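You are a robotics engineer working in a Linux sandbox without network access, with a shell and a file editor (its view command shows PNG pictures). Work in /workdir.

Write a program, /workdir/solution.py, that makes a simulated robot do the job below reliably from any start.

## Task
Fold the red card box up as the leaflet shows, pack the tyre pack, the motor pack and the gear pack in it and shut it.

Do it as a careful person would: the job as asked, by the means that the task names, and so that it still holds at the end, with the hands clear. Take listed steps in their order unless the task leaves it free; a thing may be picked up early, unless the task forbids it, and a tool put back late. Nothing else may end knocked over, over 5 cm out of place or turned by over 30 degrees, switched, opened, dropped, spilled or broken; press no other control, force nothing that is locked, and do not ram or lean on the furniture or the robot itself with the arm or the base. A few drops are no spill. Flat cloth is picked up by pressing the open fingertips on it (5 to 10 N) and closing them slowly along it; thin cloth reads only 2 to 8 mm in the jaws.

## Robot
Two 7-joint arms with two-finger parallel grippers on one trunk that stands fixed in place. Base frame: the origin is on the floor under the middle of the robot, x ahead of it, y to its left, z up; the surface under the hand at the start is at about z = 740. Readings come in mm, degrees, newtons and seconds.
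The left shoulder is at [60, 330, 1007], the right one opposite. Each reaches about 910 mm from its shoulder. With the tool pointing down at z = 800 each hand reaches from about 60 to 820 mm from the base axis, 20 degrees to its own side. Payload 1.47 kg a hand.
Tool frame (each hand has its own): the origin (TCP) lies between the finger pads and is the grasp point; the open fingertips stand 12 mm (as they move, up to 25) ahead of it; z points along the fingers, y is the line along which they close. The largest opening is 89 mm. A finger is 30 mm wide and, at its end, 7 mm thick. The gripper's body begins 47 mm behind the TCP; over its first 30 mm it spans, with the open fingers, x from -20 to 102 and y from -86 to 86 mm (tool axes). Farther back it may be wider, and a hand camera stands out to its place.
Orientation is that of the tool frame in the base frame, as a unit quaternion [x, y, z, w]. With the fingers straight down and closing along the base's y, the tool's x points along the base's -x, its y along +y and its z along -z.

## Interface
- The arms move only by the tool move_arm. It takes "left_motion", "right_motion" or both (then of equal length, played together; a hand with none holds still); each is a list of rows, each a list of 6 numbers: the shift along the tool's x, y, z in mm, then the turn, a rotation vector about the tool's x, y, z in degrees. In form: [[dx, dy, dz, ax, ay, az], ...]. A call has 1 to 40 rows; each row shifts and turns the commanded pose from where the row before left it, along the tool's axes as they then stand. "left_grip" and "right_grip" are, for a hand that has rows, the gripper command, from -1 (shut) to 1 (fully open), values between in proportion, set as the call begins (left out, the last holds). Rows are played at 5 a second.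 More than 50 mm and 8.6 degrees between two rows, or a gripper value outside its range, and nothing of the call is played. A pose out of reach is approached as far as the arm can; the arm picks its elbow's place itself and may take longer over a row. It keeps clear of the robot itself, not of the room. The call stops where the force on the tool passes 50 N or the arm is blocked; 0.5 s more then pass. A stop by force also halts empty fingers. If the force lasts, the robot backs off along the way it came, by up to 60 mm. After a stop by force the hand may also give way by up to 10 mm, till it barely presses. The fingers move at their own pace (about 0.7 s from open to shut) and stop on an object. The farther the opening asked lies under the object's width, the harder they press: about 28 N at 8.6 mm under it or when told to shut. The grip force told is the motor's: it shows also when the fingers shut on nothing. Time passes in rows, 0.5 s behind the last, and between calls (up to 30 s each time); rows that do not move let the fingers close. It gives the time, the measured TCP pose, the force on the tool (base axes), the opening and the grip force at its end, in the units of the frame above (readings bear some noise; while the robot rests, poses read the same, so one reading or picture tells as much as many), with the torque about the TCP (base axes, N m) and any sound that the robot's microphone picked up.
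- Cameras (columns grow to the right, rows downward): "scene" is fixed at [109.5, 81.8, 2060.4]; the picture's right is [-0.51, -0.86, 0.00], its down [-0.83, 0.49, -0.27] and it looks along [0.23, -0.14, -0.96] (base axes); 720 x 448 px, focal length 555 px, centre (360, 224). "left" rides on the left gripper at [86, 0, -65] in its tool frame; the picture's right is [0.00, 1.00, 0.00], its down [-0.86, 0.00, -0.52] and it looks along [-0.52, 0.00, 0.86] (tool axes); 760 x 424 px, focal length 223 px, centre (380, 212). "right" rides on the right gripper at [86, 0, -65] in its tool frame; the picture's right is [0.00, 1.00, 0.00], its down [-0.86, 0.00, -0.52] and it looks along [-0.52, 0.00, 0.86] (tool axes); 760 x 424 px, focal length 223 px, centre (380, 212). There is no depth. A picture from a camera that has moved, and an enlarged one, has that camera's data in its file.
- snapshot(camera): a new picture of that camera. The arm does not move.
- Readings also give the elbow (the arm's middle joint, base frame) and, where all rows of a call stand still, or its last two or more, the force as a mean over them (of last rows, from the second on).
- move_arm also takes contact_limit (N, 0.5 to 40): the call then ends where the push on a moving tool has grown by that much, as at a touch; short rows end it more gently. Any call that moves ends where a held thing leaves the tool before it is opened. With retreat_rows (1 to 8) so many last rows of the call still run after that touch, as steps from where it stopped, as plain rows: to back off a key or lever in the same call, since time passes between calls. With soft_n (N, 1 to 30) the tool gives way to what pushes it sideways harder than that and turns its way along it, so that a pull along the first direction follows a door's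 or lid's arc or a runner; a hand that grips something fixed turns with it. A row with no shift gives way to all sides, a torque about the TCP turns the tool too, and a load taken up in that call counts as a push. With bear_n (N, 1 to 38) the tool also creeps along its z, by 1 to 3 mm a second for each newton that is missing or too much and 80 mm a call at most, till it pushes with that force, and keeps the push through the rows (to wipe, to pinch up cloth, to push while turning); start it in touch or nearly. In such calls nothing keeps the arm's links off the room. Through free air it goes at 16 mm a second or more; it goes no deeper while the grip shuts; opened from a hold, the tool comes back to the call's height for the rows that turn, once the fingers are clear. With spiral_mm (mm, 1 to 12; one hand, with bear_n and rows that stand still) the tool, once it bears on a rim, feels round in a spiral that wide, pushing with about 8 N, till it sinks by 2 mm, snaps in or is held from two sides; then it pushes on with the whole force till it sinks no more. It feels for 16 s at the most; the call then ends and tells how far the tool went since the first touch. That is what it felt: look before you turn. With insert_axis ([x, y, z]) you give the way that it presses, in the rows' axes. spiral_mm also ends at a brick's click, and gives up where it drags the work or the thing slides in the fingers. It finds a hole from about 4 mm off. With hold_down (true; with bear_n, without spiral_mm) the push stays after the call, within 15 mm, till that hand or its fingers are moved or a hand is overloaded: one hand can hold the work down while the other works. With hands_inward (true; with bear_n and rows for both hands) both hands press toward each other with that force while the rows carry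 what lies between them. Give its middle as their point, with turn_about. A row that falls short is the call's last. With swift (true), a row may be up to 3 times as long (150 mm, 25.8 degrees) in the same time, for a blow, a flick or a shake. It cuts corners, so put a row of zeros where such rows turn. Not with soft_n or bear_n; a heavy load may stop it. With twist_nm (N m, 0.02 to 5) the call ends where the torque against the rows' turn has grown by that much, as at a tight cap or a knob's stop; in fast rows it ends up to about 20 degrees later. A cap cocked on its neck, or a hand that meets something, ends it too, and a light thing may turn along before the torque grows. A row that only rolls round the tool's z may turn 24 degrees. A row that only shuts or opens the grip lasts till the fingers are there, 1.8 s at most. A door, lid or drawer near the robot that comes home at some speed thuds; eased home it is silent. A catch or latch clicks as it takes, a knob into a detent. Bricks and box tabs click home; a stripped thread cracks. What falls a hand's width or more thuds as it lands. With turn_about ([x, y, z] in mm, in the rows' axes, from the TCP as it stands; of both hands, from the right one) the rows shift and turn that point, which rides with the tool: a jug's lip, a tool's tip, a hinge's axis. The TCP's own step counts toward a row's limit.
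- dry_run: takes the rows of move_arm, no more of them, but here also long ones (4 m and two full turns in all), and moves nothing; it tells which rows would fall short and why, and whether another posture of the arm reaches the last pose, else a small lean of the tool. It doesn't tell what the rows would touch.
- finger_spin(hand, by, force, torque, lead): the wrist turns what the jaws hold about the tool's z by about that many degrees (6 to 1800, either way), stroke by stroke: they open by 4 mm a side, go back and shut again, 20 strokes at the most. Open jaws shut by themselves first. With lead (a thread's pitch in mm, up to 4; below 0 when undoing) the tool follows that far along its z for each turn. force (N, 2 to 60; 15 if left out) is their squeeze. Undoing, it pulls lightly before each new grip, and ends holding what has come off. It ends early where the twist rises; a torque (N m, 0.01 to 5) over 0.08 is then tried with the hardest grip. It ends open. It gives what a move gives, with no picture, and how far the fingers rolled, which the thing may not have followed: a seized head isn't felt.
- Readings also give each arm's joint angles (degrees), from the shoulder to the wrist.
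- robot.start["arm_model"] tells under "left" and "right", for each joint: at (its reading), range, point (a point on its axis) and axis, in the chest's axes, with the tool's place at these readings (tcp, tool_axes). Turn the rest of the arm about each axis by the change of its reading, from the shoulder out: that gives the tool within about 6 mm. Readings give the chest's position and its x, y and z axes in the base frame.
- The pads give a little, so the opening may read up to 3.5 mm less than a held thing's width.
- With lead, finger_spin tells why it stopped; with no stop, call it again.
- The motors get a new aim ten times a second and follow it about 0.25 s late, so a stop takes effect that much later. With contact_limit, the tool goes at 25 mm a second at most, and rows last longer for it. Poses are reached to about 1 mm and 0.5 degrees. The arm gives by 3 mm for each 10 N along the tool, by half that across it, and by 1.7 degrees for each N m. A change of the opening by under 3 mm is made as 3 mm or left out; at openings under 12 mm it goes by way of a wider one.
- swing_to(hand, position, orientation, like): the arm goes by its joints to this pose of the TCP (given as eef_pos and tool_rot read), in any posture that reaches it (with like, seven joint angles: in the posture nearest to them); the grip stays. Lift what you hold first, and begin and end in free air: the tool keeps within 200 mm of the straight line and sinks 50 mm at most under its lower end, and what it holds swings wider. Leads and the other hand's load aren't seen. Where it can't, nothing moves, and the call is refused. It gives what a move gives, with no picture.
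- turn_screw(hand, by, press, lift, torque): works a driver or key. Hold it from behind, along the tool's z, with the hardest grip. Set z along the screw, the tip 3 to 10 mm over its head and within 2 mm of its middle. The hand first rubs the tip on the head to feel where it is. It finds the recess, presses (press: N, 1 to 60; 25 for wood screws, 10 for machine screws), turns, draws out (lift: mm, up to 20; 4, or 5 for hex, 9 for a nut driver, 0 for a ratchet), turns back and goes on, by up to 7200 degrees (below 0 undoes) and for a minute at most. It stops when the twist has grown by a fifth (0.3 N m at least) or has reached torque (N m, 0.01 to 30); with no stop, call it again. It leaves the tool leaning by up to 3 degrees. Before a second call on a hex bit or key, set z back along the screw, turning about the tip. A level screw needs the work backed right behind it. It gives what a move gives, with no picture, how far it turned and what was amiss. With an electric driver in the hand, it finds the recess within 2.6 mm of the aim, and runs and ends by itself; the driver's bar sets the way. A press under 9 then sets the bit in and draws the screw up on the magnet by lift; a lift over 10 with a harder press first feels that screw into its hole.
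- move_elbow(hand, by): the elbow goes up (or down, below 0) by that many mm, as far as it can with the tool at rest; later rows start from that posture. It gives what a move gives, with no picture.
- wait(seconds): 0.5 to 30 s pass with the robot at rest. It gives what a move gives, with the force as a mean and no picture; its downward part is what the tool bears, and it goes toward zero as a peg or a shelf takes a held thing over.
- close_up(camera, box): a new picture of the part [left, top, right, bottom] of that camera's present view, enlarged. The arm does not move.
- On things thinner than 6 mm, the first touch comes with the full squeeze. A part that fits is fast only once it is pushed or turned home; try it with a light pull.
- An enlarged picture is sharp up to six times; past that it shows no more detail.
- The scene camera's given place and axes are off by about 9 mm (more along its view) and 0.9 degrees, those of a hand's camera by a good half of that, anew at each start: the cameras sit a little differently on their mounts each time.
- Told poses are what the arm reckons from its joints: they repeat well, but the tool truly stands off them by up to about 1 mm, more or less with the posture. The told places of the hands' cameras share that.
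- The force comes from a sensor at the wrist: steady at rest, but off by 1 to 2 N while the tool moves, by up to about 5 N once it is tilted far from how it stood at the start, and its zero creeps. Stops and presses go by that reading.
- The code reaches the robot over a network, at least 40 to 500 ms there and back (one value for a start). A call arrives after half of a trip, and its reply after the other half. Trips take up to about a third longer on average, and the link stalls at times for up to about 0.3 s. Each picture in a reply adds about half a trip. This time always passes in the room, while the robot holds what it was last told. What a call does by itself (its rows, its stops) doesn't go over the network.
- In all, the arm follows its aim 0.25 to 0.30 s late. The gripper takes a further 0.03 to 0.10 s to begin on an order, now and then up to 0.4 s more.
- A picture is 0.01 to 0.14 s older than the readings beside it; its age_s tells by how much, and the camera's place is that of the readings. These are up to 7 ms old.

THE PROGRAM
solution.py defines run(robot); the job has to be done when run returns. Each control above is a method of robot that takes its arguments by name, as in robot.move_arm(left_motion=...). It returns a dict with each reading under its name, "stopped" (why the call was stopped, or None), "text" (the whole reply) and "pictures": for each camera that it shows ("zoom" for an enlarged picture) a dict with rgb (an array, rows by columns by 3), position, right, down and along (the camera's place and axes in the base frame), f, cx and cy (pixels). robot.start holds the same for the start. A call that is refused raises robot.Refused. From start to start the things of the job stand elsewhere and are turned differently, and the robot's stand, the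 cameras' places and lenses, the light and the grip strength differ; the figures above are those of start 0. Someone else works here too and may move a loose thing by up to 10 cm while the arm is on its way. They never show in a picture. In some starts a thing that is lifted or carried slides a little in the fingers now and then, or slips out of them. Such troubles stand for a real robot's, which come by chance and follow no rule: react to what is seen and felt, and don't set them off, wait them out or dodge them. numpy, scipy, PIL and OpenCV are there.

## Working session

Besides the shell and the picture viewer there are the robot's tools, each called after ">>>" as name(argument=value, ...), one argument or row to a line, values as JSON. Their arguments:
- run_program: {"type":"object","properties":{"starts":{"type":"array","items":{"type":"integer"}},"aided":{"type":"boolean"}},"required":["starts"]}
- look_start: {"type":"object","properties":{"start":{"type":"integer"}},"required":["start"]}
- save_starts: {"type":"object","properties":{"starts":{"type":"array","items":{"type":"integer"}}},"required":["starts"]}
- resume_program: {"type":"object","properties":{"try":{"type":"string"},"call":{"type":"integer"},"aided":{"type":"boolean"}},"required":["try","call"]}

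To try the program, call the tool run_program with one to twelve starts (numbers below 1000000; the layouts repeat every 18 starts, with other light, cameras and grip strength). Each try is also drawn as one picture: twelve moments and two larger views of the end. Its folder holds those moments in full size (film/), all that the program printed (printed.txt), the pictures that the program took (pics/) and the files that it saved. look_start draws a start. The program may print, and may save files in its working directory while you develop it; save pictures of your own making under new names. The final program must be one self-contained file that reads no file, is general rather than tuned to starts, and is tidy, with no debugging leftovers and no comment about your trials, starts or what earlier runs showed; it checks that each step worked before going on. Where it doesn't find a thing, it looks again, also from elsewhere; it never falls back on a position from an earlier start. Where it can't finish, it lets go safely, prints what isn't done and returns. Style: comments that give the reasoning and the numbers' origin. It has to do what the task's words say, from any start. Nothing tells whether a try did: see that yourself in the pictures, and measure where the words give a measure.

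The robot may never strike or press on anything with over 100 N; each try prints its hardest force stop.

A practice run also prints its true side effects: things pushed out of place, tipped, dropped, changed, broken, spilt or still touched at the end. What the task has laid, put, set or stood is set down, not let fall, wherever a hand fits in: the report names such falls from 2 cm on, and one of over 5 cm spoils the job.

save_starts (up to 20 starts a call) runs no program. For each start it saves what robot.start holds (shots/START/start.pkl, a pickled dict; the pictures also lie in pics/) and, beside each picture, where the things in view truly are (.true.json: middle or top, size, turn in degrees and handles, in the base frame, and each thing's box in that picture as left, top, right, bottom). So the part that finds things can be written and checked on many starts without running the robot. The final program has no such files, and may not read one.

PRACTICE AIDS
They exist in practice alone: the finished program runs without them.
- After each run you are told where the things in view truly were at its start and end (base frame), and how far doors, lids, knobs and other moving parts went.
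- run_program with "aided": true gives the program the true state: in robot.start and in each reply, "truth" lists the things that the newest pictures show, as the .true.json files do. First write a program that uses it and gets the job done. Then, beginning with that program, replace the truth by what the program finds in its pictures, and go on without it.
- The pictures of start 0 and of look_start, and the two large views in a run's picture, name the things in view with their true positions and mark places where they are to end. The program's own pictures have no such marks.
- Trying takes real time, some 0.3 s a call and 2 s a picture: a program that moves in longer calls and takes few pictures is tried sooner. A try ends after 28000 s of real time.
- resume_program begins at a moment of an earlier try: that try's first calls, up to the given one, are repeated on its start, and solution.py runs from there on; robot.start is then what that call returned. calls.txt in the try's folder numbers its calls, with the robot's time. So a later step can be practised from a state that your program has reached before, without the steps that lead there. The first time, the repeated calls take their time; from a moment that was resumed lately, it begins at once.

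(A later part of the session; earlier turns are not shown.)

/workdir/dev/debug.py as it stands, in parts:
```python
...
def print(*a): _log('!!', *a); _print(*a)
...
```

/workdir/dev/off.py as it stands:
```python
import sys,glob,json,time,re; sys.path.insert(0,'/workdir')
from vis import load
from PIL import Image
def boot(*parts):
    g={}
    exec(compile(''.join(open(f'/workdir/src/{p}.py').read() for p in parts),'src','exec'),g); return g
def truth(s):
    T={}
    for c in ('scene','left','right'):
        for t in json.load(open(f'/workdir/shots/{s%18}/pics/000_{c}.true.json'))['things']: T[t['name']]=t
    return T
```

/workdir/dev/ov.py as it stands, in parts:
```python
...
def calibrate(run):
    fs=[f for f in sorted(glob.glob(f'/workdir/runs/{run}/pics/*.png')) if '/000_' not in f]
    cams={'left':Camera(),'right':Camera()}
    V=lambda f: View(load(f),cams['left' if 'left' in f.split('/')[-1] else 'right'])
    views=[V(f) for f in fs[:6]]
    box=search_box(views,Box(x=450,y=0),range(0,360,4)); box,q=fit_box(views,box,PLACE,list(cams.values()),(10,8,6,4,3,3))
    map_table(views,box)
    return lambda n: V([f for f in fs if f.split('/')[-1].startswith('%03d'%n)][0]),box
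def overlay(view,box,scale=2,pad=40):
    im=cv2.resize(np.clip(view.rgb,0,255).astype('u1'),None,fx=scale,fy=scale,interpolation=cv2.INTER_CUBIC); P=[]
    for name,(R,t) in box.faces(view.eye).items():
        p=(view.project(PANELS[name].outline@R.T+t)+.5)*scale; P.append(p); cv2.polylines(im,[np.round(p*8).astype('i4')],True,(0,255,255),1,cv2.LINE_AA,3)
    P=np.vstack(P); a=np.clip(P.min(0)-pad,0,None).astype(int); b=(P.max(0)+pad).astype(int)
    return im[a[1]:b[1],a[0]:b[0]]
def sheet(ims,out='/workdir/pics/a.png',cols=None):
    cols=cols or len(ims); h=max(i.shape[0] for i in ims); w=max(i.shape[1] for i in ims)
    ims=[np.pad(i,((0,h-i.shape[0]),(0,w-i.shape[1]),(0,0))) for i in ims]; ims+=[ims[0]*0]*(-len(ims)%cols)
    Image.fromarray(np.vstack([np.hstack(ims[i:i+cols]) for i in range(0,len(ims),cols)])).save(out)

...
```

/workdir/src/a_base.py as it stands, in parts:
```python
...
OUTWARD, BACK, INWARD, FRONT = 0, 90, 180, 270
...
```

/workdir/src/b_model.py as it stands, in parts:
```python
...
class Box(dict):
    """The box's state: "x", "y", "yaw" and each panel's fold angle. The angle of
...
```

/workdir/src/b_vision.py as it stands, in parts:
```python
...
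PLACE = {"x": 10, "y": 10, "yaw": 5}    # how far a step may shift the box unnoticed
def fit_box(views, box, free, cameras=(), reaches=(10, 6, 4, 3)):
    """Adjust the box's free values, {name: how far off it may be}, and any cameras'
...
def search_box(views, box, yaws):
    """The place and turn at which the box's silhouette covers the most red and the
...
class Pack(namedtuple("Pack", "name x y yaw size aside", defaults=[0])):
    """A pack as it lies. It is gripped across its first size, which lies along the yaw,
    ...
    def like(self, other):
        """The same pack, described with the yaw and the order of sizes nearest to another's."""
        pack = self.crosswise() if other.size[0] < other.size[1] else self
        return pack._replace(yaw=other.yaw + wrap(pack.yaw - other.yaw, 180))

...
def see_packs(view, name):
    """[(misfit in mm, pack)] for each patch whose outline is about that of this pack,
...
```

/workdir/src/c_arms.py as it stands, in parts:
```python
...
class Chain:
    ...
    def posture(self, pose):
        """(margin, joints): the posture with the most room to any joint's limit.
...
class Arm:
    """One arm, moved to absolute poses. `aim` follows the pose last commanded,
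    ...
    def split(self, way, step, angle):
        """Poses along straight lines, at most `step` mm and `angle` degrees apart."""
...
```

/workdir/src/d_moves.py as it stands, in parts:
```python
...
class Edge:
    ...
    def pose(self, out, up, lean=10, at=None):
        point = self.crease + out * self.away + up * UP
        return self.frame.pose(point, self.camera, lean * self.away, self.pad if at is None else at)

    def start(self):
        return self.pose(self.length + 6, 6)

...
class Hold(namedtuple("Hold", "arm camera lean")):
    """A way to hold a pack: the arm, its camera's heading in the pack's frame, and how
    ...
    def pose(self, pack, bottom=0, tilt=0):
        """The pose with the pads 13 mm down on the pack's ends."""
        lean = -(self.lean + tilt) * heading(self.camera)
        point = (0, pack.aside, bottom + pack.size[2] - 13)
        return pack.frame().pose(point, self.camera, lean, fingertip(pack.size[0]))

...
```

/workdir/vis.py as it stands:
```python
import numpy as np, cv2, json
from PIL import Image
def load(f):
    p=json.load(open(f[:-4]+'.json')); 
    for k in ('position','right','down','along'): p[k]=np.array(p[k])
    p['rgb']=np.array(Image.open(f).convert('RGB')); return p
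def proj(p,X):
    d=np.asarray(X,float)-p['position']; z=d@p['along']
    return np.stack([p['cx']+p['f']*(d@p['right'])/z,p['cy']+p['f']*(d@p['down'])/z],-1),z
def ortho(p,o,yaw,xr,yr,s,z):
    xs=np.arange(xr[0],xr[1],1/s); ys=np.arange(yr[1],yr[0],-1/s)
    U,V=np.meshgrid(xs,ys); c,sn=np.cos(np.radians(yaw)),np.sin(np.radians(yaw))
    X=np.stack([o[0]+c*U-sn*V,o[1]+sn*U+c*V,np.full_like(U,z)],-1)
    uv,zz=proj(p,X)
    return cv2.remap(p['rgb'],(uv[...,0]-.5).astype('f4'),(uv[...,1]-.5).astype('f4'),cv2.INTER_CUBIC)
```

View /workdir/pics/a.png

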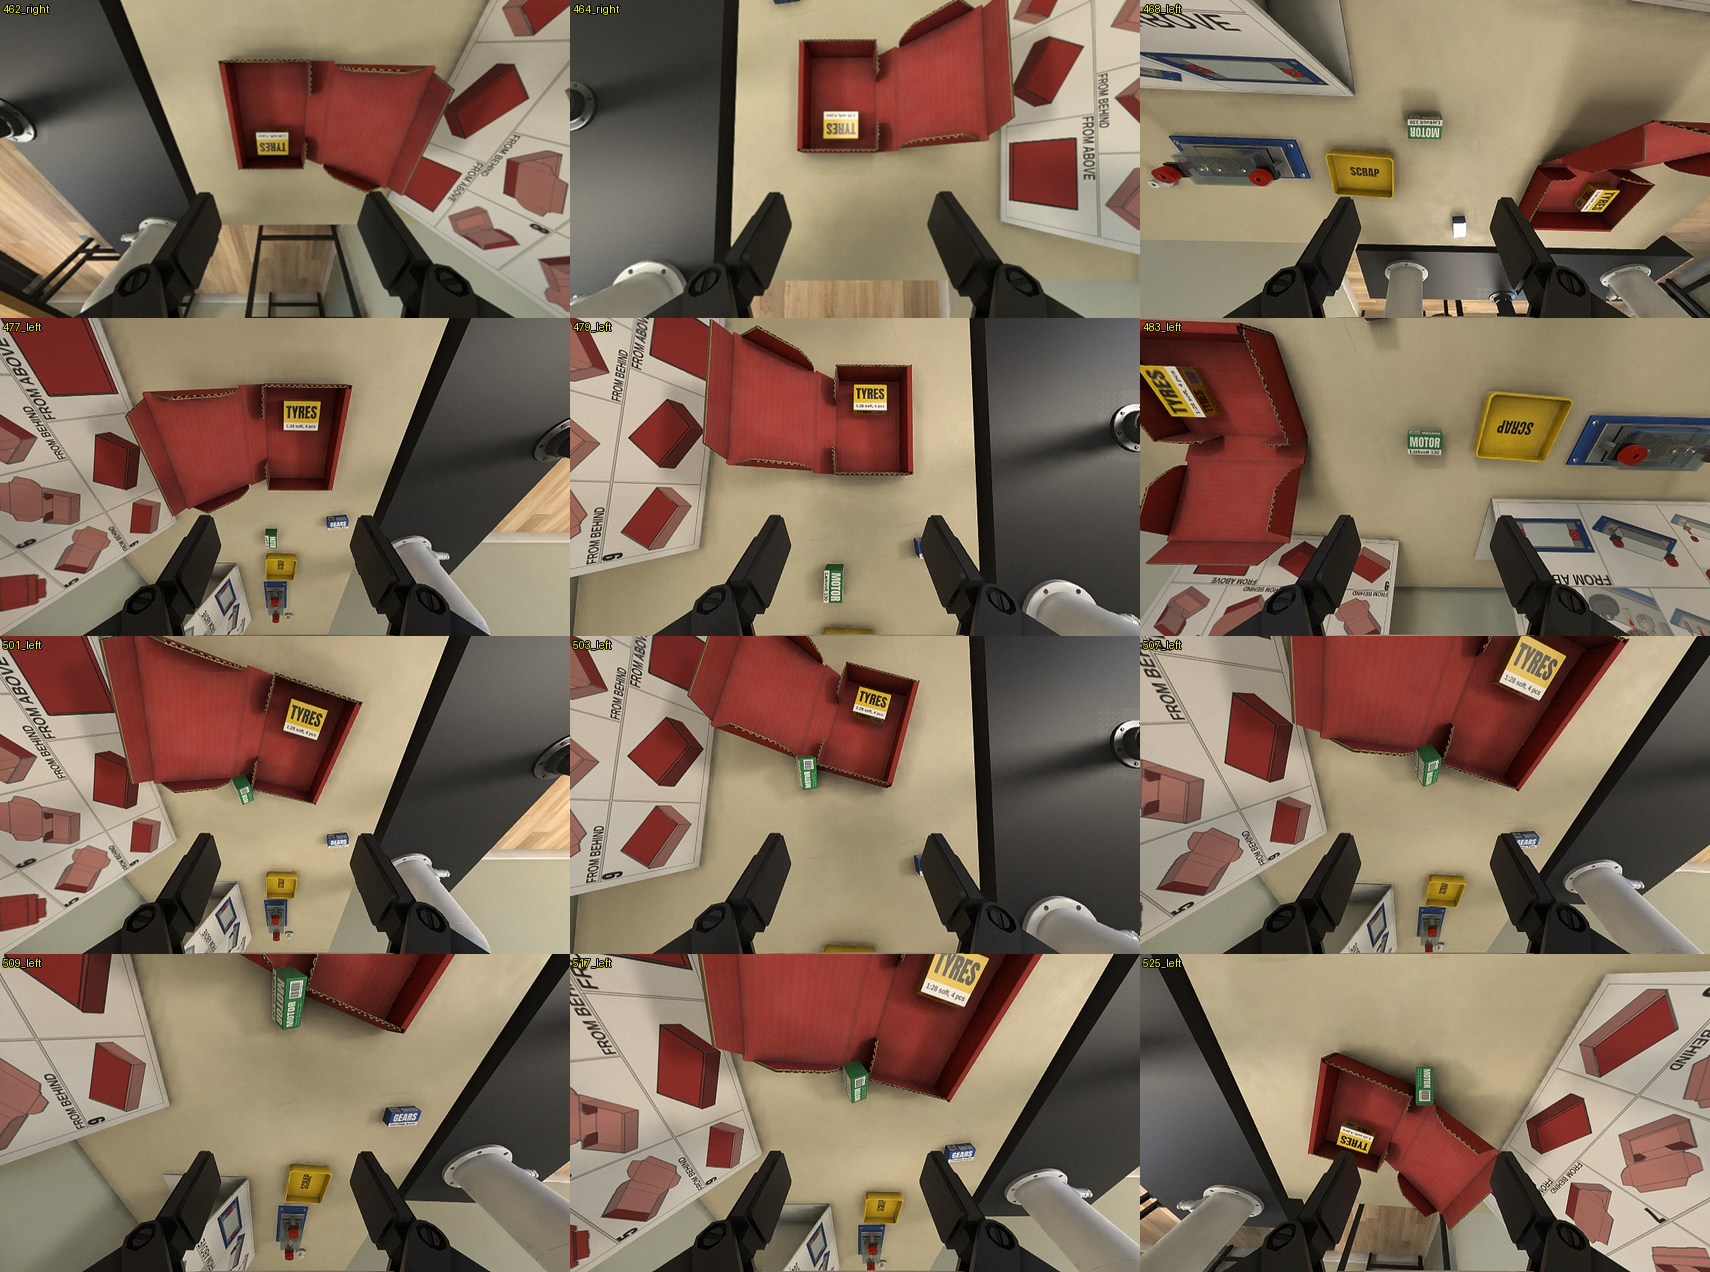

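```bash
cd /workdir; cat dev/debug.py; cat mk.sh rs.sh sum.sh; cat dev/ov.py; ls dev
```

```text
# ======================= development only
import time as _time, sys as _sys, traceback as _tb
np.set_printoptions(precision=1, suppress=True, linewidth=200)
_T = {}; _N = [0]; _run = run
_NAMES = {'front wall':'front','wall top':'top','inner wall':'inner','back wall':'back','lid flap':'flap','left lid wing':'left wing','right lid wing':'right wing'}
def _short(n): return ''.join(w[0].upper() if w in ('left','right') else w[:2] if ' ' in n else w[:4] for w in n.split())
class _Spy:
    def __init__(s, r): s._r = r; s.start = r.start; s.Refused = r.Refused; s._note(r.start)
    def _note(s, r):
        for t in r.get('truth') or []:
            n = t['name'].replace('red card box ', ''); _T[_NAMES.get(n, n)] = t; t['call'] = _N[0]
        if r.get('heard'): _log('    heard', r['heard'])
        if r.get('stopped') and 'as was asked' not in r['stopped']: _log('    stop', r['stopped'][:90])
        s.t = r.get('time', getattr(s, 't', 0))
    def __getattr__(s, k):
        def f(**kw):
            if _N[0] >= _STOP[0]: raise KeyError('stop')
            _N[0] += 1; r = getattr(s._r, k)(**kw); s._note(r); _trace(k, kw, r); return r
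        return f
_LOG = []; _TR = []; _LAST = {}
def _trace(k, kw, r):
    if 'left_eef_pos' not in r: return
    o = '%d %s %s' % (_N[0], k[:5], kw.get('hand', ''.join(h[0] for h in ('left', 'right') if h + '_motion' in kw))[:1])
    for h in ('left', 'right'):
        p, f = vec(*r[h + '_eef_pos']) - TABLE * UP, vec(*r[h + '_ft_force'])
        if h + '_motion' in kw or kw.get('hand') == h or norm(f) > 4: o += ' %s%s F%s g%.1f' % (h[0].upper(), p, f, r[h + '_finger_gap'])
    for n, t in _T.items():
        v = round(t['now']) if 'now' in t else (round(t['centre'][0]), round(t['centre'][1]), round(t['yaw']), round(t.get('tilt', 0))) if 'pack' in n or n == 'red card box' else None
        if v is not None and _LAST.get(n, 0) != v: o += ' %s=%s' % (_short(n), v); _LAST[n] = v
    _TR.append(o.replace('[ ', '[').replace('  ', ' ').replace('  ', ' ') + (' STOP' if r.get('stopped') else ''))
def _log(*a):
    _LOG.append('[%d] ' % _N[0] + ' '.join(str(x) for x in a))
def _cmp(box, full=True):
    o = '%.0f %.0f %.0f' % (box['x'], box['y'], box['yaw']); t = _T.get('red card box')
    if t:
        c = Frame(*t['centre'][:2], t['yaw']).point((0, HALF_Y * (cos(t['tilt']) - 1), 0))
        o += ' err %s' % vec(box['x'] - c[0], box['y'] - c[1], wrap(box['yaw'] - t['yaw']))
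    if full:
        for n in PANELS:
            tv = t['tilt'] if n == 'floor' and t else _T.get(n, {}).get('now')
            if tv is not None and n == 'back': tv -= t['tilt']
            if n in box or (tv and abs(tv) > 3): o += ' %s=%.0f' % (_short(n), box[n]) + ('' if tv is None or abs(tv - box[n]) < 2.5 else '(%.0f)' % tv)
    return o
def _wrap(cls, name, after=None, before=None):
    f = getattr(cls, name) if cls else globals()[name]
    def g(*a, **k):
        if before: before(*a, **k)
        r = f(*a, **k)
        if after: after(r, *a, **k)
        return r
    if cls: setattr(cls, name, g)
    else: globals()[name] = g
_Q = [0]
_wrap(None, 'fit_box', lambda r, *a, **k: _Q.__setitem__(0, r[1]) or (r[1] < .62 and _log('    poor fit %.2f' % r[1], _cmp(r[0], False))))
_wrap(Bench, 'look', lambda r, s, *a: _log('  look q%.2f' % _Q[0], _cmp(s.box)))
_wrap(Bench, 'recheck', lambda r, s, *a: _log('  recheck q%.2f' % _Q[0], _cmp(s.box, False)))
_wrap(Bench, 'attempt', before=lambda s, n, *a, **k: None)
_wrap(Bench, 'survey', lambda r, s: _log('survey', _cmp(s.box), [(n, round(p.x), round(p.y)) for n, p in s.packs.items()]))
_wrap(Bench, 'choose_spot', lambda r, *a: _log('spot', dict(r)))
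def _pk(r, s, hold, pack):
    name = pack.name; arm = hold.arm
    t = _T.get(name + ' pack'); _log('  took', name, arm.hand, hold[1:], 'gap', arm.gap, vec(r.x, r.y, r.yaw), 'err', t and vec(r.x - t['centre'][0], r.y - t['centre'][1], wrap(r.yaw - t['yaw'], 180)))
_wrap(Bench, 'take', _pk)
def _cr(r, s, hold, pack, goal, *a):
    name = pack.name
    t = _T.get(name + ' pack'); _log('  put', name, vec(goal.x, goal.y, goal.yaw), 'true', t and (t['centre'], t['yaw'], t['tilt']))
_wrap(Bench, 'carry', _cr)
_wrap(Arm, 'press', lambda r, s, *a: _log('  press', s.hand, s.force, 'z', round(s.pose.position[2] - TABLE, 1)))
_print = print
def print(*a): _log('!!', *a); _print(*a)
_STOP = [10 ** 6]; _FROM = [None]; _UNTIL = [None]
import pickle as _pk_, base64 as _b64, zlib as _z
def _dump(job, name):
    d = {k: v for k, v in job.__dict__.items() if k not in ('right', 'left', 'arms', 'packs', 'robot', 'failures')}
    d = {k: ('Box', dict(v)) if isinstance(v, Box) else v for k, v in d.items()}
    d['packed'] = [tuple(p) for p in job.packed]
    arms = {a.hand: dict(chain={k: tuple(v) if k == 'tool' else v for k, v in a.chain.__dict__.items()}, cam=a.camera.__dict__, aim=tuple(a.aim)) for a in job.arms.values()}
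    open('state_%03d.b64' % _N[0], 'w').write(_b64.b64encode(_z.compress(_pk_.dumps((name, _N[0], d, {n: tuple(p) for n, p in job.packs.items()}, arms)))).decode())
_steps = Job.steps
def _steps2(job):
    skip = None
    if _FROM[0]:
        skip, _N[0], d, packs, arms = _pk_.loads(_z.decompress(_b64.b64decode(_FROM[0])))
        job.__dict__.update({k: Box(v[1]) if isinstance(v, tuple) and v[:1] == ('Box',) else v for k, v in d.items()})
        job.packs = {n: Pack(*p) for n, p in packs.items()}; job.packed = [Pack(*p) for p in job.packed]
        for a in job.arms.values():
            t = arms[a.hand]; a.chain.__dict__.update(t['chain']); a.chain.tool = Pose(*a.chain.tool); a.camera.__dict__.update(t['cam']); a.aim = Pose(*t['aim'])
    for name, f in _steps(job):
        if name == _UNTIL[0]: return
        if skip and name != skip: continue
        skip = None
        yield name, lambda name=name, f=f: (_dump(job, name), _log('==', name), f())
Job.steps = _steps2
_chain = Chain.__init__
Chain.__init__ = lambda s, st, h: None if _FROM[0] else _chain(s, st, h)
def run(robot):
    spy = _Spy(robot)
    try: _run(spy)
    except Exception: _log(_tb.format_exc()); _print(_tb.format_exc()[-150:])
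    _log('end t=%.0f' % spy.t, 'FINAL', ' '.join('%s=%.0f' % (_short(n), t['now']) for n, t in _T.items() if 'now' in t and n in ('lid', 'back', 'flap', 'front', 'inner'))); open('trace.txt', 'w').write('\n'.join(_TR) + '\n'); open('log.txt', 'w').write('\n'.join(_LOG) + '\n')
#!/bin/bash
# mk.sh [extra dev files]: builds solution.py; with no argument the clean program
cd /workdir; cat src/a_base.py src/b_model.py src/b_vision.py src/c_arms.py src/d_moves.py src/e_job.py > solution.py
for f in "$@"; do cat dev/$f.py >> solution.py; done; python3 -m py_compile solution.py
#!/bin/bash
# rs.sh run call [until]: debug build that resumes from a saved state
cd /workdir; ./mk.sh debug $4; echo "_FROM[0]='$(cat runs/$1/state_$(printf %03d $2).b64)'" >> solution.py
[ -n "$3" ] && echo "_UNTIL[0]='$3'" >> solution.py; true
#!/bin/bash
# sum.sh NNN: what went wrong in each try of a batch
cd /workdir; for r in $(ls -d runs/$1_* | sort -t t -k3 -n); do echo "${r#runs/}: $(grep -a '!!\|poor\|stop \|heard\|end t\|Error' $r/log.txt | grep -v 'heard click, click$\|row [1-6] .*left the tool' | sed -E 's/ +/ /g; s/stopped in row//; s/; the commanded.*//' | cut -c1-${2:-110} | tr '\n' '|')"; done
from off import *
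globals().update(boot('a_base','b_model','b_vision','c_arms','d_moves','e_job'))
np.set_printoptions(precision=1,suppress=True,linewidth=200)
def calibrate(run):
    fs=[f for f in sorted(glob.glob(f'/workdir/runs/{run}/pics/*.png')) if '/000_' not in f]
    cams={'left':Camera(),'right':Camera()}
    V=lambda f: View(load(f),cams['left' if 'left' in f.split('/')[-1] else 'right'])
    views=[V(f) for f in fs[:6]]
    box=search_box(views,Box(x=450,y=0),range(0,360,4)); box,q=fit_box(views,box,PLACE,list(cams.values()),(10,8,6,4,3,3))
    map_table(views,box)
    return lambda n: V([f for f in fs if f.split('/')[-1].startswith('%03d'%n)][0]),box
def overlay(view,box,scale=2,pad=40):
    im=cv2.resize(np.clip(view.rgb,0,255).astype('u1'),None,fx=scale,fy=scale,interpolation=cv2.INTER_CUBIC); P=[]
    for name,(R,t) in box.faces(view.eye).items():
        p=(view.project(PANELS[name].outline@R.T+t)+.5)*scale; P.append(p); cv2.polylines(im,[np.round(p*8).astype('i4')],True,(0,255,255),1,cv2.LINE_AA,3)
    P=np.vstack(P); a=np.clip(P.min(0)-pad,0,None).astype(int); b=(P.max(0)+pad).astype(int)
    return im[a[1]:b[1],a[0]:b[0]]
def sheet(ims,out='/workdir/pics/a.png',cols=None):
    cols=cols or len(ims); h=max(i.shape[0] for i in ims); w=max(i.shape[1] for i in ims)
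    ims=[np.pad(i,((0,h-i.shape[0]),(0,w-i.shape[1]),(0,0))) for i in ims]; ims+=[ims[0]*0]*(-len(ims)%cols)
    Image.fromarray(np.vstack([np.hstack(ims[i:i+cols]) for i in range(0,len(ims),cols)])).save(out)

def pic_after(run,call):
    "picture numbers are not call numbers: the k-th snapshot call is the k-th picture"
    calls=[int(l.split()[0]) for l in open(f'/workdir/runs/{run}/calls.txt') if 'snapshot' in l]
    fs=[f for f in sorted(glob.glob(f'/workdir/runs/{run}/pics/*.png'),key=lambda f:int(f.split('/')[-1].split('_')[0])) if '/000_' not in f]
    return int(fs[[c>=call for c in calls].index(True)].split('/')[-1].split('_')[0])
am5.py
debug.py
e1.py
e10.py
e2.py
e3.py
e4.py
e5.py
e6.py
e7.py
e8.py
e9.py
kin.py
lib0.py
lib1.py
off.py
ov.py
s1.py
sab1.py
sab2.py
sab3.py
steps.py
t1.py
t10.py
t11.py
t12.py
t13.py
t14.py
t15.py
t16.py
t17.py
t2.py
t3.py
t4.py
t5.py
t6.py
t7.py
t8.py
t9.py
tuck.py
```

```bash
cd /workdir/dev; cat off.py; cat > t18.py <<'E'
from ov import *
run='058_start11792'
V,box0=calibrate(run)
b=Box(x=440,y=-24,yaw=-90,**{'right side':88,'left side':88,'right front ear':86,'left front ear':86,'right back ear':86,'left back ear':86,'front':89,'top':80,'inner':99,'back':40,'flap':50,'right wing':95,'left wing':95})
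for ns in ((462,464),(477,479),(483,),(501,503),(507,),(517,),(525,),(533,)):
    vs=[V(n) for n in ns]
    bb=search_box(vs,b,b['yaw']+np.arange(-40,41,4)) if len(ns)>1 else bb
    bb,q=fit_box(vs,bb,{**PLACE,'back':10,'lid':5,'flap':5,'left wing':5,'right wing':5})
    print(ns,round(q,2),{k:round(bb[k]) for k in ('x','y','yaw','back','lid','flap','left wing','right wing')})
    for v in vs:
        print('   eye',v.eye,'down',v.told.axes[:,1],[(round(m,1),round(p.x),round(p.y),round(p.yaw),p.size) for m,p in see_packs(v,'motor')])
v=V(468);print(v.eye,[(round(m,1),round(p.x),round(p.y),round(p.yaw),p.size) for m,p in see_packs(v,'motor')])
E
python3 t18.py
```

```text
import sys,glob,json,time,re; sys.path.insert(0,'/workdir')
from vis import load
from PIL import Image
def boot(*parts):
    g={}
    exec(compile(''.join(open(f'/workdir/src/{p}.py').read() for p in parts),'src','exec'),g); return g
def truth(s):
    T={}
    for c in ('scene','left','right'):
        for t in json.load(open(f'/workdir/shots/{s%18}/pics/000_{c}.true.json'))['things']: T[t['name']]=t
    return T
(462, 464) 0.7 {'x': 380, 'y': -1, 'yaw': -90, 'back': 37, 'lid': 3, 'flap': 48, 'left wing': 95, 'right wing': 94}
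   eye [ 406.8   93.4 1037.6] down [-0.  -0.9  0.5] []
   eye [ 406.7 -115.3 1034.8] down [-0.  -1.  -0.1] []
(477, 479) 0.69 {'x': 381, 'y': 0, 'yaw': -91, 'back': 39, 'lid': 2, 'flap': 47, 'left wing': 95, 'right wing': 95}
   eye [ 410.8 -101.1 1041.1] down [-0.   0.8  0.5] [(np.float64(0.6), 444, 267, 92, (50, 30, 24)), (np.float64(2.2), 444, 263, 94, (50, 24, 30))]
   eye [ 411.3  108.9 1040.3] down [-0.   1.  -0.1] [(np.float64(0.5), 445, 267, 91, (50, 30, 24)), (np.float64(1.9), 445, 265, 94, (50, 24, 30))]
(483,) 0.9 {'x': 380, 'y': -1, 'yaw': -91, 'back': 36, 'lid': 5, 'flap': 49, 'left wing': 98, 'right wing': 93}
   eye [360.1 263.  995.7] down [0.9 0.  0.5] [(np.float64(0.5), 443, 266, 89, (50, 30, 24)), (np.float64(1.0), 442, 266, 89, (50, 24, 30))]
(501, 503) 0.81 {'x': 389, 'y': -20, 'yaw': -106, 'back': 35, 'lid': 0, 'flap': 47, 'left wing': 95, 'right wing': 95}
   eye [ 412.4 -101.3 1040.3] down [0.  0.8 0.5] [(np.float64(1.5), 492, 64, 103, (50, 30, 24)), (np.float64(1.7), 491, 62, 104, (50, 24, 30))]
   eye [ 411.7  109.2 1039.8] down [ 0.   1.  -0.1] [(np.float64(1.2), 490, 54, 93, (50, 30, 24)), (np.float64(1.3), 489, 55, 94, (50, 24, 30))]
(507,) 0.78 {'x': 388, 'y': -22, 'yaw': -106, 'back': 37, 'lid': 1, 'flap': 42, 'left wing': 96, 'right wing': 95}
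   eye [497.5 -32.7 995.6] down [-0.   0.9  0.5] [(np.float64(1.6), 486, 61, 97, (50, 30, 24)), (np.float64(2.1), 487, 60, 99, (50, 24, 30))]
(517,) 0.79 {'x': 388, 'y': -23, 'yaw': -106, 'back': 37, 'lid': 1, 'flap': 42, 'left wing': 96, 'right wing': 95}
   eye [487.2 -31.5 995.6] down [0.  0.9 0.5] [(np.float64(1.4), 485, 59, 98, (50, 30, 24)), (np.float64(1.6), 485, 58, 99, (50, 24, 30))]
(525,) 0.73 {'x': 389, 'y': -24, 'yaw': -107, 'back': 34, 'lid': 1, 'flap': 47, 'left wing': 98, 'right wing': 94}
   eye [471.  143.7 994.8] down [ 0.1 -0.8  0.5] [(np.float64(0.9), 486, 49, 97, (50, 30, 24)), (np.float64(1.1), 486, 50, 96, (50, 24, 30)), (np.float64(2.0), 636, -620, 94, (50, 30, 24)), (np.float64(2.5), 634, -609, 91, (50, 24, 30))]
(533,) 0.69 {'x': 389, 'y': -22, 'yaw': -106, 'back': 38, 'lid': -5, 'flap': 49, 'left wing': 98, 'right wing': 94}
   eye [ 496.1  -10.5 1015. ] down [-0.1  1.   0.3] [(np.float64(0.9), 486, 56, 99, (50, 30, 24)), (np.float64(1.0), 486, 55, 98, (50, 24, 30))]
[602.5 299.7 995.5] [(np.float64(1.1), 511, 295, 90, (50, 30, 24)), (np.float64(1.3), 512, 295, 90, (50, 24, 30))]
```

>>> save_starts(
  starts=[11792,16521],
)

```text
shots/11792: start.pkl, pics/000_scene.true.json, pics/000_right.true.json, pics/000_left.true.json
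shots/16521: start.pkl, pics/000_scene.true.json, pics/000_right.true.json, pics/000_left.true.json
```

```bash
cd /workdir/dev; cat > t19.py <<'E'
from ov import *
import pickle
st=pickle.load(open('/workdir/shots/11792/start.pkl','rb'))
class R: start=st
arm=Arm(R,'left'); print(arm.chain.limits.T)
pack=Pack('motor',443,266,89,(50,30,24)); goal=Pack('motor',382,5,-1,(50,30,24))
for cam in (BACK,FRONT):
  for lean in (0,15,-15):
    h=Hold(arm,cam,lean); g=goal.like(pack); print(cam,lean,g.yaw)
    for p in (pack,g._replace(x=382,y=214),g._replace(x=382,y=144),g):
        m,j=arm.chain.posture(h.pose(p,48)); print('    ',round(m,1),j,h.pose(p,48).axes[:,0])
E
python3 t19.py
```

```text
[[-175. -116. -175.   -3. -175.  -95. -175.]
 [ 175.  118.  175.  181.  175.  178.  175.]]
90 0 -1.0
     3.5 [   9.5   -0.7    0.   144.8    0.    35.9 -171.5] [-1.  0.  0.]
     25.0 [ 19.9  -8.9   0.  153.9   0.   35.  108.8] [0. 1. 0.]
     25.0 [ 30.1  -3.6   0.  148.1   0.   35.5 119. ] [0. 1. 0.]
     25.0 [ 45.3  10.6   0.  130.3   0.   39.1 134.3] [0. 1. 0.]
90 15 -1.0
     6.3 [ -30.8   12.6   40.   129.3   -7.1   56.2 -166.7] [-1.   0.   0.3]
     25.0 [ 27.4  -3.8   0.  147.6 -19.3  44.7 131.1] [0.  1.  0.3]
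     25.0 [ 36.6   2.6   0.  139.6 -16.5  47.8 137.7] [0.  1.  0.3]
     25.0 [ 49.9  18.3   0.  117.8 -11.8  55.9 146.6] [0.  1.  0.3]
90 -15 -1.0
     21.2 [  46.1   -9.   -40.   157.8  -26.6   15.6 -150.5] [-1.   0.  -0.3]
     24.7 [ 13.3 -10.1   0.  156.3  27.2  33.6  79.5] [ 0.   1.  -0.3]
     25.0 [ 25.   -6.2   0.  153.   28.3  30.   89.8] [ 0.   1.  -0.3]
     25.0 [ 42.4   6.3   0.  139.4  25.8  26.5 109.1] [ 0.   1.  -0.3]
270 0 -1.0
     25.0 [  9.5  -0.7   0.  144.8   0.   35.9   8.5] [ 1. -0.  0.]
     25.0 [ 19.9  -8.9   0.  153.9   0.   35.  -71.2] [-0. -1.  0.]
     25.0 [ 30.1  -3.6   0.  148.1   0.   35.5 -61. ] [-0. -1.  0.]
     25.0 [ 45.3  10.6   0.  130.3   0.   39.1 -45.7] [-0. -1.  0.]
270 15 -1.0
     22.3 [  9.3  -7.3   0.  158.7  -8.9  13.9  16.7] [ 1.  -0.   0.3]
     24.7 [  13.3  -10.1    0.   156.3   27.2   33.6 -100.5] [-0.  -1.   0.3]
     25.0 [ 25.   -6.2   0.  153.   28.3  30.  -90.2] [-0.  -1.   0.3]
     25.0 [ 42.4   6.3   0.  139.4  25.8  26.5 -70.9] [-0.  -1.   0.3]
270 -15 -1.0
     25.0 [  8.5   9.7   0.  129.3   2.3  55.9   5.9] [ 1.  -0.  -0.3]
     25.0 [ 27.4  -3.9   0.  147.6 -19.3  44.7 -48.9] [-0.  -1.  -0.3]
     25.0 [ 36.6   2.6   0.  139.6 -16.5  47.8 -42.3] [-0.  -1.  -0.3]
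     25.0 [ 49.9  18.3   0.  117.8 -11.8  55.9 -33.4] [-0.  -1.  -0.3]
```

```bash
cd /workdir; cp solution.py /tmp/solution_058.py; cp -r src /tmp/src_v3; cat > solution.py <<'E'
def run(robot):
    print(robot.start["text"]); print(robot.start["stopped"]); print([k for k in robot.start])
E
cd dev; cat > t20.py <<'E'
from off import *
import numpy as np
for s in range(18):
    T=truth(s)
    print(s,[(n.split()[0][:5],[round(v) for v in t['centre'][:2]]) for n,t in T.items() if 'centre' in t and ('pack' in n or n in('red card box','scrap tray') or 'leaflet' in n)])
E
python3 t20.py
```

```text
0 [('red', [496, -70]), ('tyre', [473, -309]), ('motor', [499, 174]), ('gear', [355, 156]), ('scrap', [520, 300])]
1 [('red', [492, -14]), ('tyre', [447, -247]), ('motor', [497, 215]), ('gear', [674, 125]), ('scrap', [520, 400])]
2 [('red', [350, 23]), ('tyre', [430, -174]), ('motor', [514, 294]), ('gear', [280, 208]), ('scrap', [420, 400])]
3 [('red', [477, 2]), ('tyre', [437, -171]), ('motor', [554, 227]), ('gear', [640, 161])]
4 [('red', [382, 140]), ('tyre', [283, -54]), ('motor', [515, 347]), ('gear', [575, 270]), ('scrap', [420, 450])]
5 [('red', [422, 102]), ('tyre', [435, -186]), ('motor', [506, 319]), ('gear', [587, 300]), ('scrap', [520, 450])]
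6 [('red', [503, 40]), ('tyre', [568, -179]), ('motor', [513, 220]), ('gear', [343, 244]), ('scrap', [520, 450])]
7 [('red', [462, 71]), ('tyre', [357, -141]), ('motor', [537, 322]), ('gear', [504, 233]), ('scrap', [520, 450])]
8 [('red', [546, -6]), ('tyre', [505, -242]), ('motor', [643, 191]), ('gear', [459, 254]), ('scrap', [570, 400])]
9 [('red', [398, -93]), ('tyre', [282, -302]), ('motor', [270, 148]), ('gear', [612, 160]), ('scrap', [420, 350])]
10 [('red', [389, 39]), ('tyre', [330, -156]), ('motor', [408, 244]), ('gear', [531, 231]), ('scrap', [420, 400])]
11 [('red', [460, 82]), ('tyre', [387, -100]), ('motor', [476, 269]), ('gear', [412, 325])]
12 [('red', [455, 74]), ('tyre', [393, -196]), ('motor', [335, 266]), ('gear', [371, 335]), ('scrap', [420, 450])]
13 [('red', [382, 40]), ('tyre', [414, -232]), ('motor', [486, 281]), ('gear', [557, 237]), ('scrap', [470, 400])]
14 [('red', [496, 78]), ('tyre', [427, -243]), ('motor', [312, 118]), ('gear', [399, 260]), ('scrap', [470, 400])]
15 [('red', [429, 132]), ('tyre', [466, -50]), ('motor', [707, 341]), ('gear', [558, 383]), ('scrap', [520, 500])]
16 [('red', [375, 10]), ('tyre', [380, -249]), ('motor', [496, 251]), ('gear', [331, 227]), ('scrap', [420, 350])]
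17 [('red', [405, -90]), ('tyre', [376, -281]), ('motor', [420, 146]), ('gear', [509, 209])]
```

>>> resume_program(
  try="058_start11792",
  call=434,
  aided=true,
)

```text
start 11792: the program ran to its end; ended at 1010 s after 0 calls; force stops 0; side effects: post motor is still touched; picture: runs/060_start11792/film.png
truly, at the start (base frame, mm): red card box middle [350.0, 24.0, 741.0], turned -51.0 degrees; tyre pack middle [430.0, -174.0, 751.0], turned -137.0 degrees; red card box inside top [351.0, 25.0, 743.0], turned -51.0 degrees; motor pack middle [513.0, 294.0, 752.0], turned 91.0 degrees; gear pack middle [280.0, 208.0, 750.0], turned -172.0 degrees; red card box right side middle [416.0, -60.0, 741.0], turned to 0.0 degrees (shut 90.0, open 0.0); red card box right back ear middle [480.0, -9.0, 741.0], turned to 0.0 degrees (shut 90.0, open 0.0); red card box right front ear middle [351.0, -112.0, 741.0], turned to -0.0 degrees (shut 90.0, open 0.0); red card box right lid wing middle [537.0, 49.0, 741.0], turned to 0.0 degrees (shut 90.0, open 0.0); red card box back wall middle [414.0, 75.0, 741.0], turned to -0.0 degrees (shut 90.0, open 0.0); red card box front wall middle [285.0, -28.0, 741.0], turned to -0.0 degrees (shut 90.0, open 0.0); red card box wall top middle [267.0, -43.0, 741.0], turned to -0.0 degrees (shut 90.0, open 0.0); red card box lid middle [474.0, 123.0, 741.0], turned to -0.0 degrees (shut 90.0, open 0.0); red card box inner wall middle [248.0, -57.0, 741.0], turned to 0.0 degrees (shut 90.0, open 0.0); red card box left lid wing middle [415.0, 200.0, 741.0], turned to 0.0 degrees (shut 90.0, open 0.0); leaflet middle [759.0, -2.0, 873.0], turned -94.0 degrees
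truly, at the end (base frame, mm): red card box middle [381.0, -1.0, 741.0], turned -90.0 degrees; tyre pack middle [382.0, -44.0, 754.0], turned 180.0 degrees; red card box inside top [383.0, -1.0, 743.0], turned -90.0 degrees; motor pack middle [399.0, 229.0, 763.0], turned 23.0 degrees; gear pack middle [280.0, 208.0, 750.0], turned -172.0 degrees; red card box left side middle [381.0, 86.0, 762.0], turned to 88.6 degrees (shut 90.0, open 0.0); red card box left back ear middle [441.0, 63.0, 762.0], turned to 85.4 degrees (shut 90.0, open 0.0); scrap tray middle [420.0, 400.0, 751.0], turned -93.0 degrees; red card box left front ear middle [323.0, 61.0, 763.0], turned to 89.5 degrees (shut 90.0, open 0.0); red card box left lid wing middle [509.0, 79.0, 818.0], turned to 95.7 degrees (shut 90.0, open 0.0); red card box back wall middle [458.0, -1.0, 755.0], turned to 40.6 degrees (shut 90.0, open 0.0); red card box inner wall middle [326.0, 0.0, 763.0], turned to 97.9 degrees (shut 90.0, open 0.0); red card box wall top middle [322.0, 0.0, 783.0], turned to 80.9 degrees (shut 90.0, open 0.0); red card box front wall middle [319.0, 0.0, 762.0], turned to 89.3 degrees (shut 90.0, open 0.0); red card box lid middle [517.0, -1.0, 805.0], turned to -0.0 degrees (shut 90.0, open 0.0); red card box lid flap middle [559.0, -1.0, 858.0], turned to 49.7 degrees (shut 90.0, open 0.0)
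truly, parts that move: red card box right side turns from 90 (shut) to 0 (open) degrees: 0 at the start, 0 to 146.3 on the way, 90.1 at the end; red card box right back ear turns from 90 (shut) to 0 (open) degrees: 0 at the start, -27.9 to 144.8 on the way, 85.7 at the end; red card box right front ear turns from 90 (shut) to 0 (open) degrees: -0 at the start, -27.9 to 145.7 on the way, 89.5 at the end; red card box right lid wing turns from 90 (shut) to 0 (open) degrees: 0 at the start, 0 to 160.7 on the way, 96 at the end; red card box back wall turns from 90 (shut) to 0 (open) degrees: -0 at the start, -0.4 to 86.5 on the way, 40.6 at the end; red card box front wall turns from 90 (shut) to 0 (open) degrees: -0 at the start, -0 to 90.7 on the way, 89.3 at the end; red card box wall top turns from 90 (shut) to 0 (open) degrees: -0 at the start, -0 to 98.1 on the way, 80.9 at the end; red card box lid turns from 90 (shut) to 0 (open) degrees: -0 at the start, -0.2 to 0.2 on the way, -0 at the end
time: 1009.7
left_eef_pos: [399.3, 227.8, 783.7]
left_tool_rot: [0.546, 0.838, -0.001, -0.002]
left_ft_force: [-0.4, 0.7, -0.9]
left_wrist_torque: [-0.12, -0.06, 0.0]
left_finger_gap: 50.4
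left_gripper_force: 20.2
left_joint angles: [-72.9, 103.2, 96.9, 145.0, -91.9, 104.8, -175.2]
left_elbow: [194.0, 589.1, 946.0]
left hand out of reach, approached as far as the arm can: row 10 (row 10: joint 7 at its end (1 is at the shoulder); short by 6.0 mm and 7.0 degrees)
right_eef_pos: [339.9, -380.0, 1024.3]
right_tool_rot: [0.706, 0.708, 0.001, -0.001]
right_ft_force: [0.0, -0.2, -0.3]
right_wrist_torque: [0.01, 0.01, -0.02]
right_finger_gap: 88.8
right_gripper_force: 0.1
right_joint angles: [-10.1, -38.8, -0.1, 141.1, 0.0, 77.7, -100.3]
right_elbow: [-80.0, -305.0, 1267.9]
left joints allow a turn about the tool's z of: [0.0, -350.0]
chest position: [0.0, 0.2, 1006.9]
chest axes: [[1.0, 0.0, 0.0], [0.0, 1.0, 0.0], [0.0, 0.0, 1.0]]
None
['stopped', 'text', 'time', 'left_eef_pos', 'left_tool_rot', 'left_ft_force', 'left_wrist_torque', 'left_finger_gap', 'left_gripper_force', 'left_joint angles', 'left_elbow', 'left hand out of reach, approached as far as the arm can', 'right_eef_pos', 'right_tool_rot', 'right_ft_force', 'right_wrist_torque', 'right_finger_gap', 'right_gripper_force', 'right_joint angles', 'right_elbow', "left joints allow a turn about the tool's z of", 'chest position', 'chest axes', 'truth', 'pictures', 'arm_model']
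```

```bash
cd /workdir; cp /tmp/solution_058.py solution.py; cd dev; cat > t21.py <<'E'
from ov import *
run='058_start16521'
V,box0=calibrate(run)
b=Box(x=393,y=0,yaw=-90,**{'right side':88,'left side':88,'right front ear':86,'left front ear':86,'right back ear':86,'left back ear':86,'front':89,'top':80,'inner':99,'back':40,'flap':50,'right wing':95,'left wing':95})
free={**PLACE,**{n:2 for n in ('back','lid','flap','left wing','right wing','left side','right side')}}
vs=[V(439),V(442)]; b,q=fit_box(vs,b,{**free,'back':10}); print(q,{k:round(b[k]) for k in free})
print([(round(p.x),round(p.y),round(p.yaw)) for m,p in see_packs(V(446),'tyre')])
ims=[]
for ns in ((463,465),(469,471),(474,476)):
    vs=[V(n) for n in ns]
    bb=search_box(vs,b,b['yaw']+np.arange(-40,41,4)); print('search',round(bb['x']),round(bb['y']),round(bb['yaw']))
    b2,q=fit_box(vs,bb,free)
    print(ns,round(q,2),{k:round(b2[k]) for k in free})
    ims+=[overlay(v,b2,1) for v in vs]
    b3,q=fit_box(vs,bb,free,(),(20,14,10,6,4,3))
    print(ns,round(q,2),{k:round(b3[k]) for k in free})
sheet(ims,cols=3)
E
python3 t21.py
```

```text
0.7060702875399361 {'x': 392, 'y': 1, 'yaw': -90, 'back': 39, 'lid': 2, 'flap': 48, 'left wing': 95, 'right wing': 94, 'left side': 91, 'right side': 89}
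[(741, -72, 90), (746, -71, 90)]
search 208 164 -106
(463, 465) 0.14 {'x': 200, 'y': 170, 'yaw': -108, 'back': 34, 'lid': -2, 'flap': 48, 'left wing': 95, 'right wing': 94, 'left side': 91, 'right side': 89}
(463, 465) 0.11 {'x': 208, 'y': 140, 'yaw': -99, 'back': 38, 'lid': 2, 'flap': 48, 'left wing': 95, 'right wing': 95, 'left side': 91, 'right side': 89}
search 216 168 -110
(469, 471) 0.17 {'x': 234, 'y': 160, 'yaw': -111, 'back': 40, 'lid': 4, 'flap': 48, 'left wing': 95, 'right wing': 94, 'left side': 91, 'right side': 89}
(469, 471) 0.21 {'x': 249, 'y': 152, 'yaw': -111, 'back': 44, 'lid': 9, 'flap': 48, 'left wing': 95, 'right wing': 94, 'left side': 93, 'right side': 89}
search 208 168 -106
(474, 476) 0.14 {'x': 202, 'y': 166, 'yaw': -104, 'back': 38, 'lid': 1, 'flap': 48, 'left wing': 95, 'right wing': 94, 'left side': 91, 'right side': 88}
(474, 476) 0.14 {'x': 214, 'y': 151, 'yaw': -103, 'back': 37, 'lid': 2, 'flap': 48, 'left wing': 95, 'right wing': 97, 'left side': 91, 'right side': 89}
```

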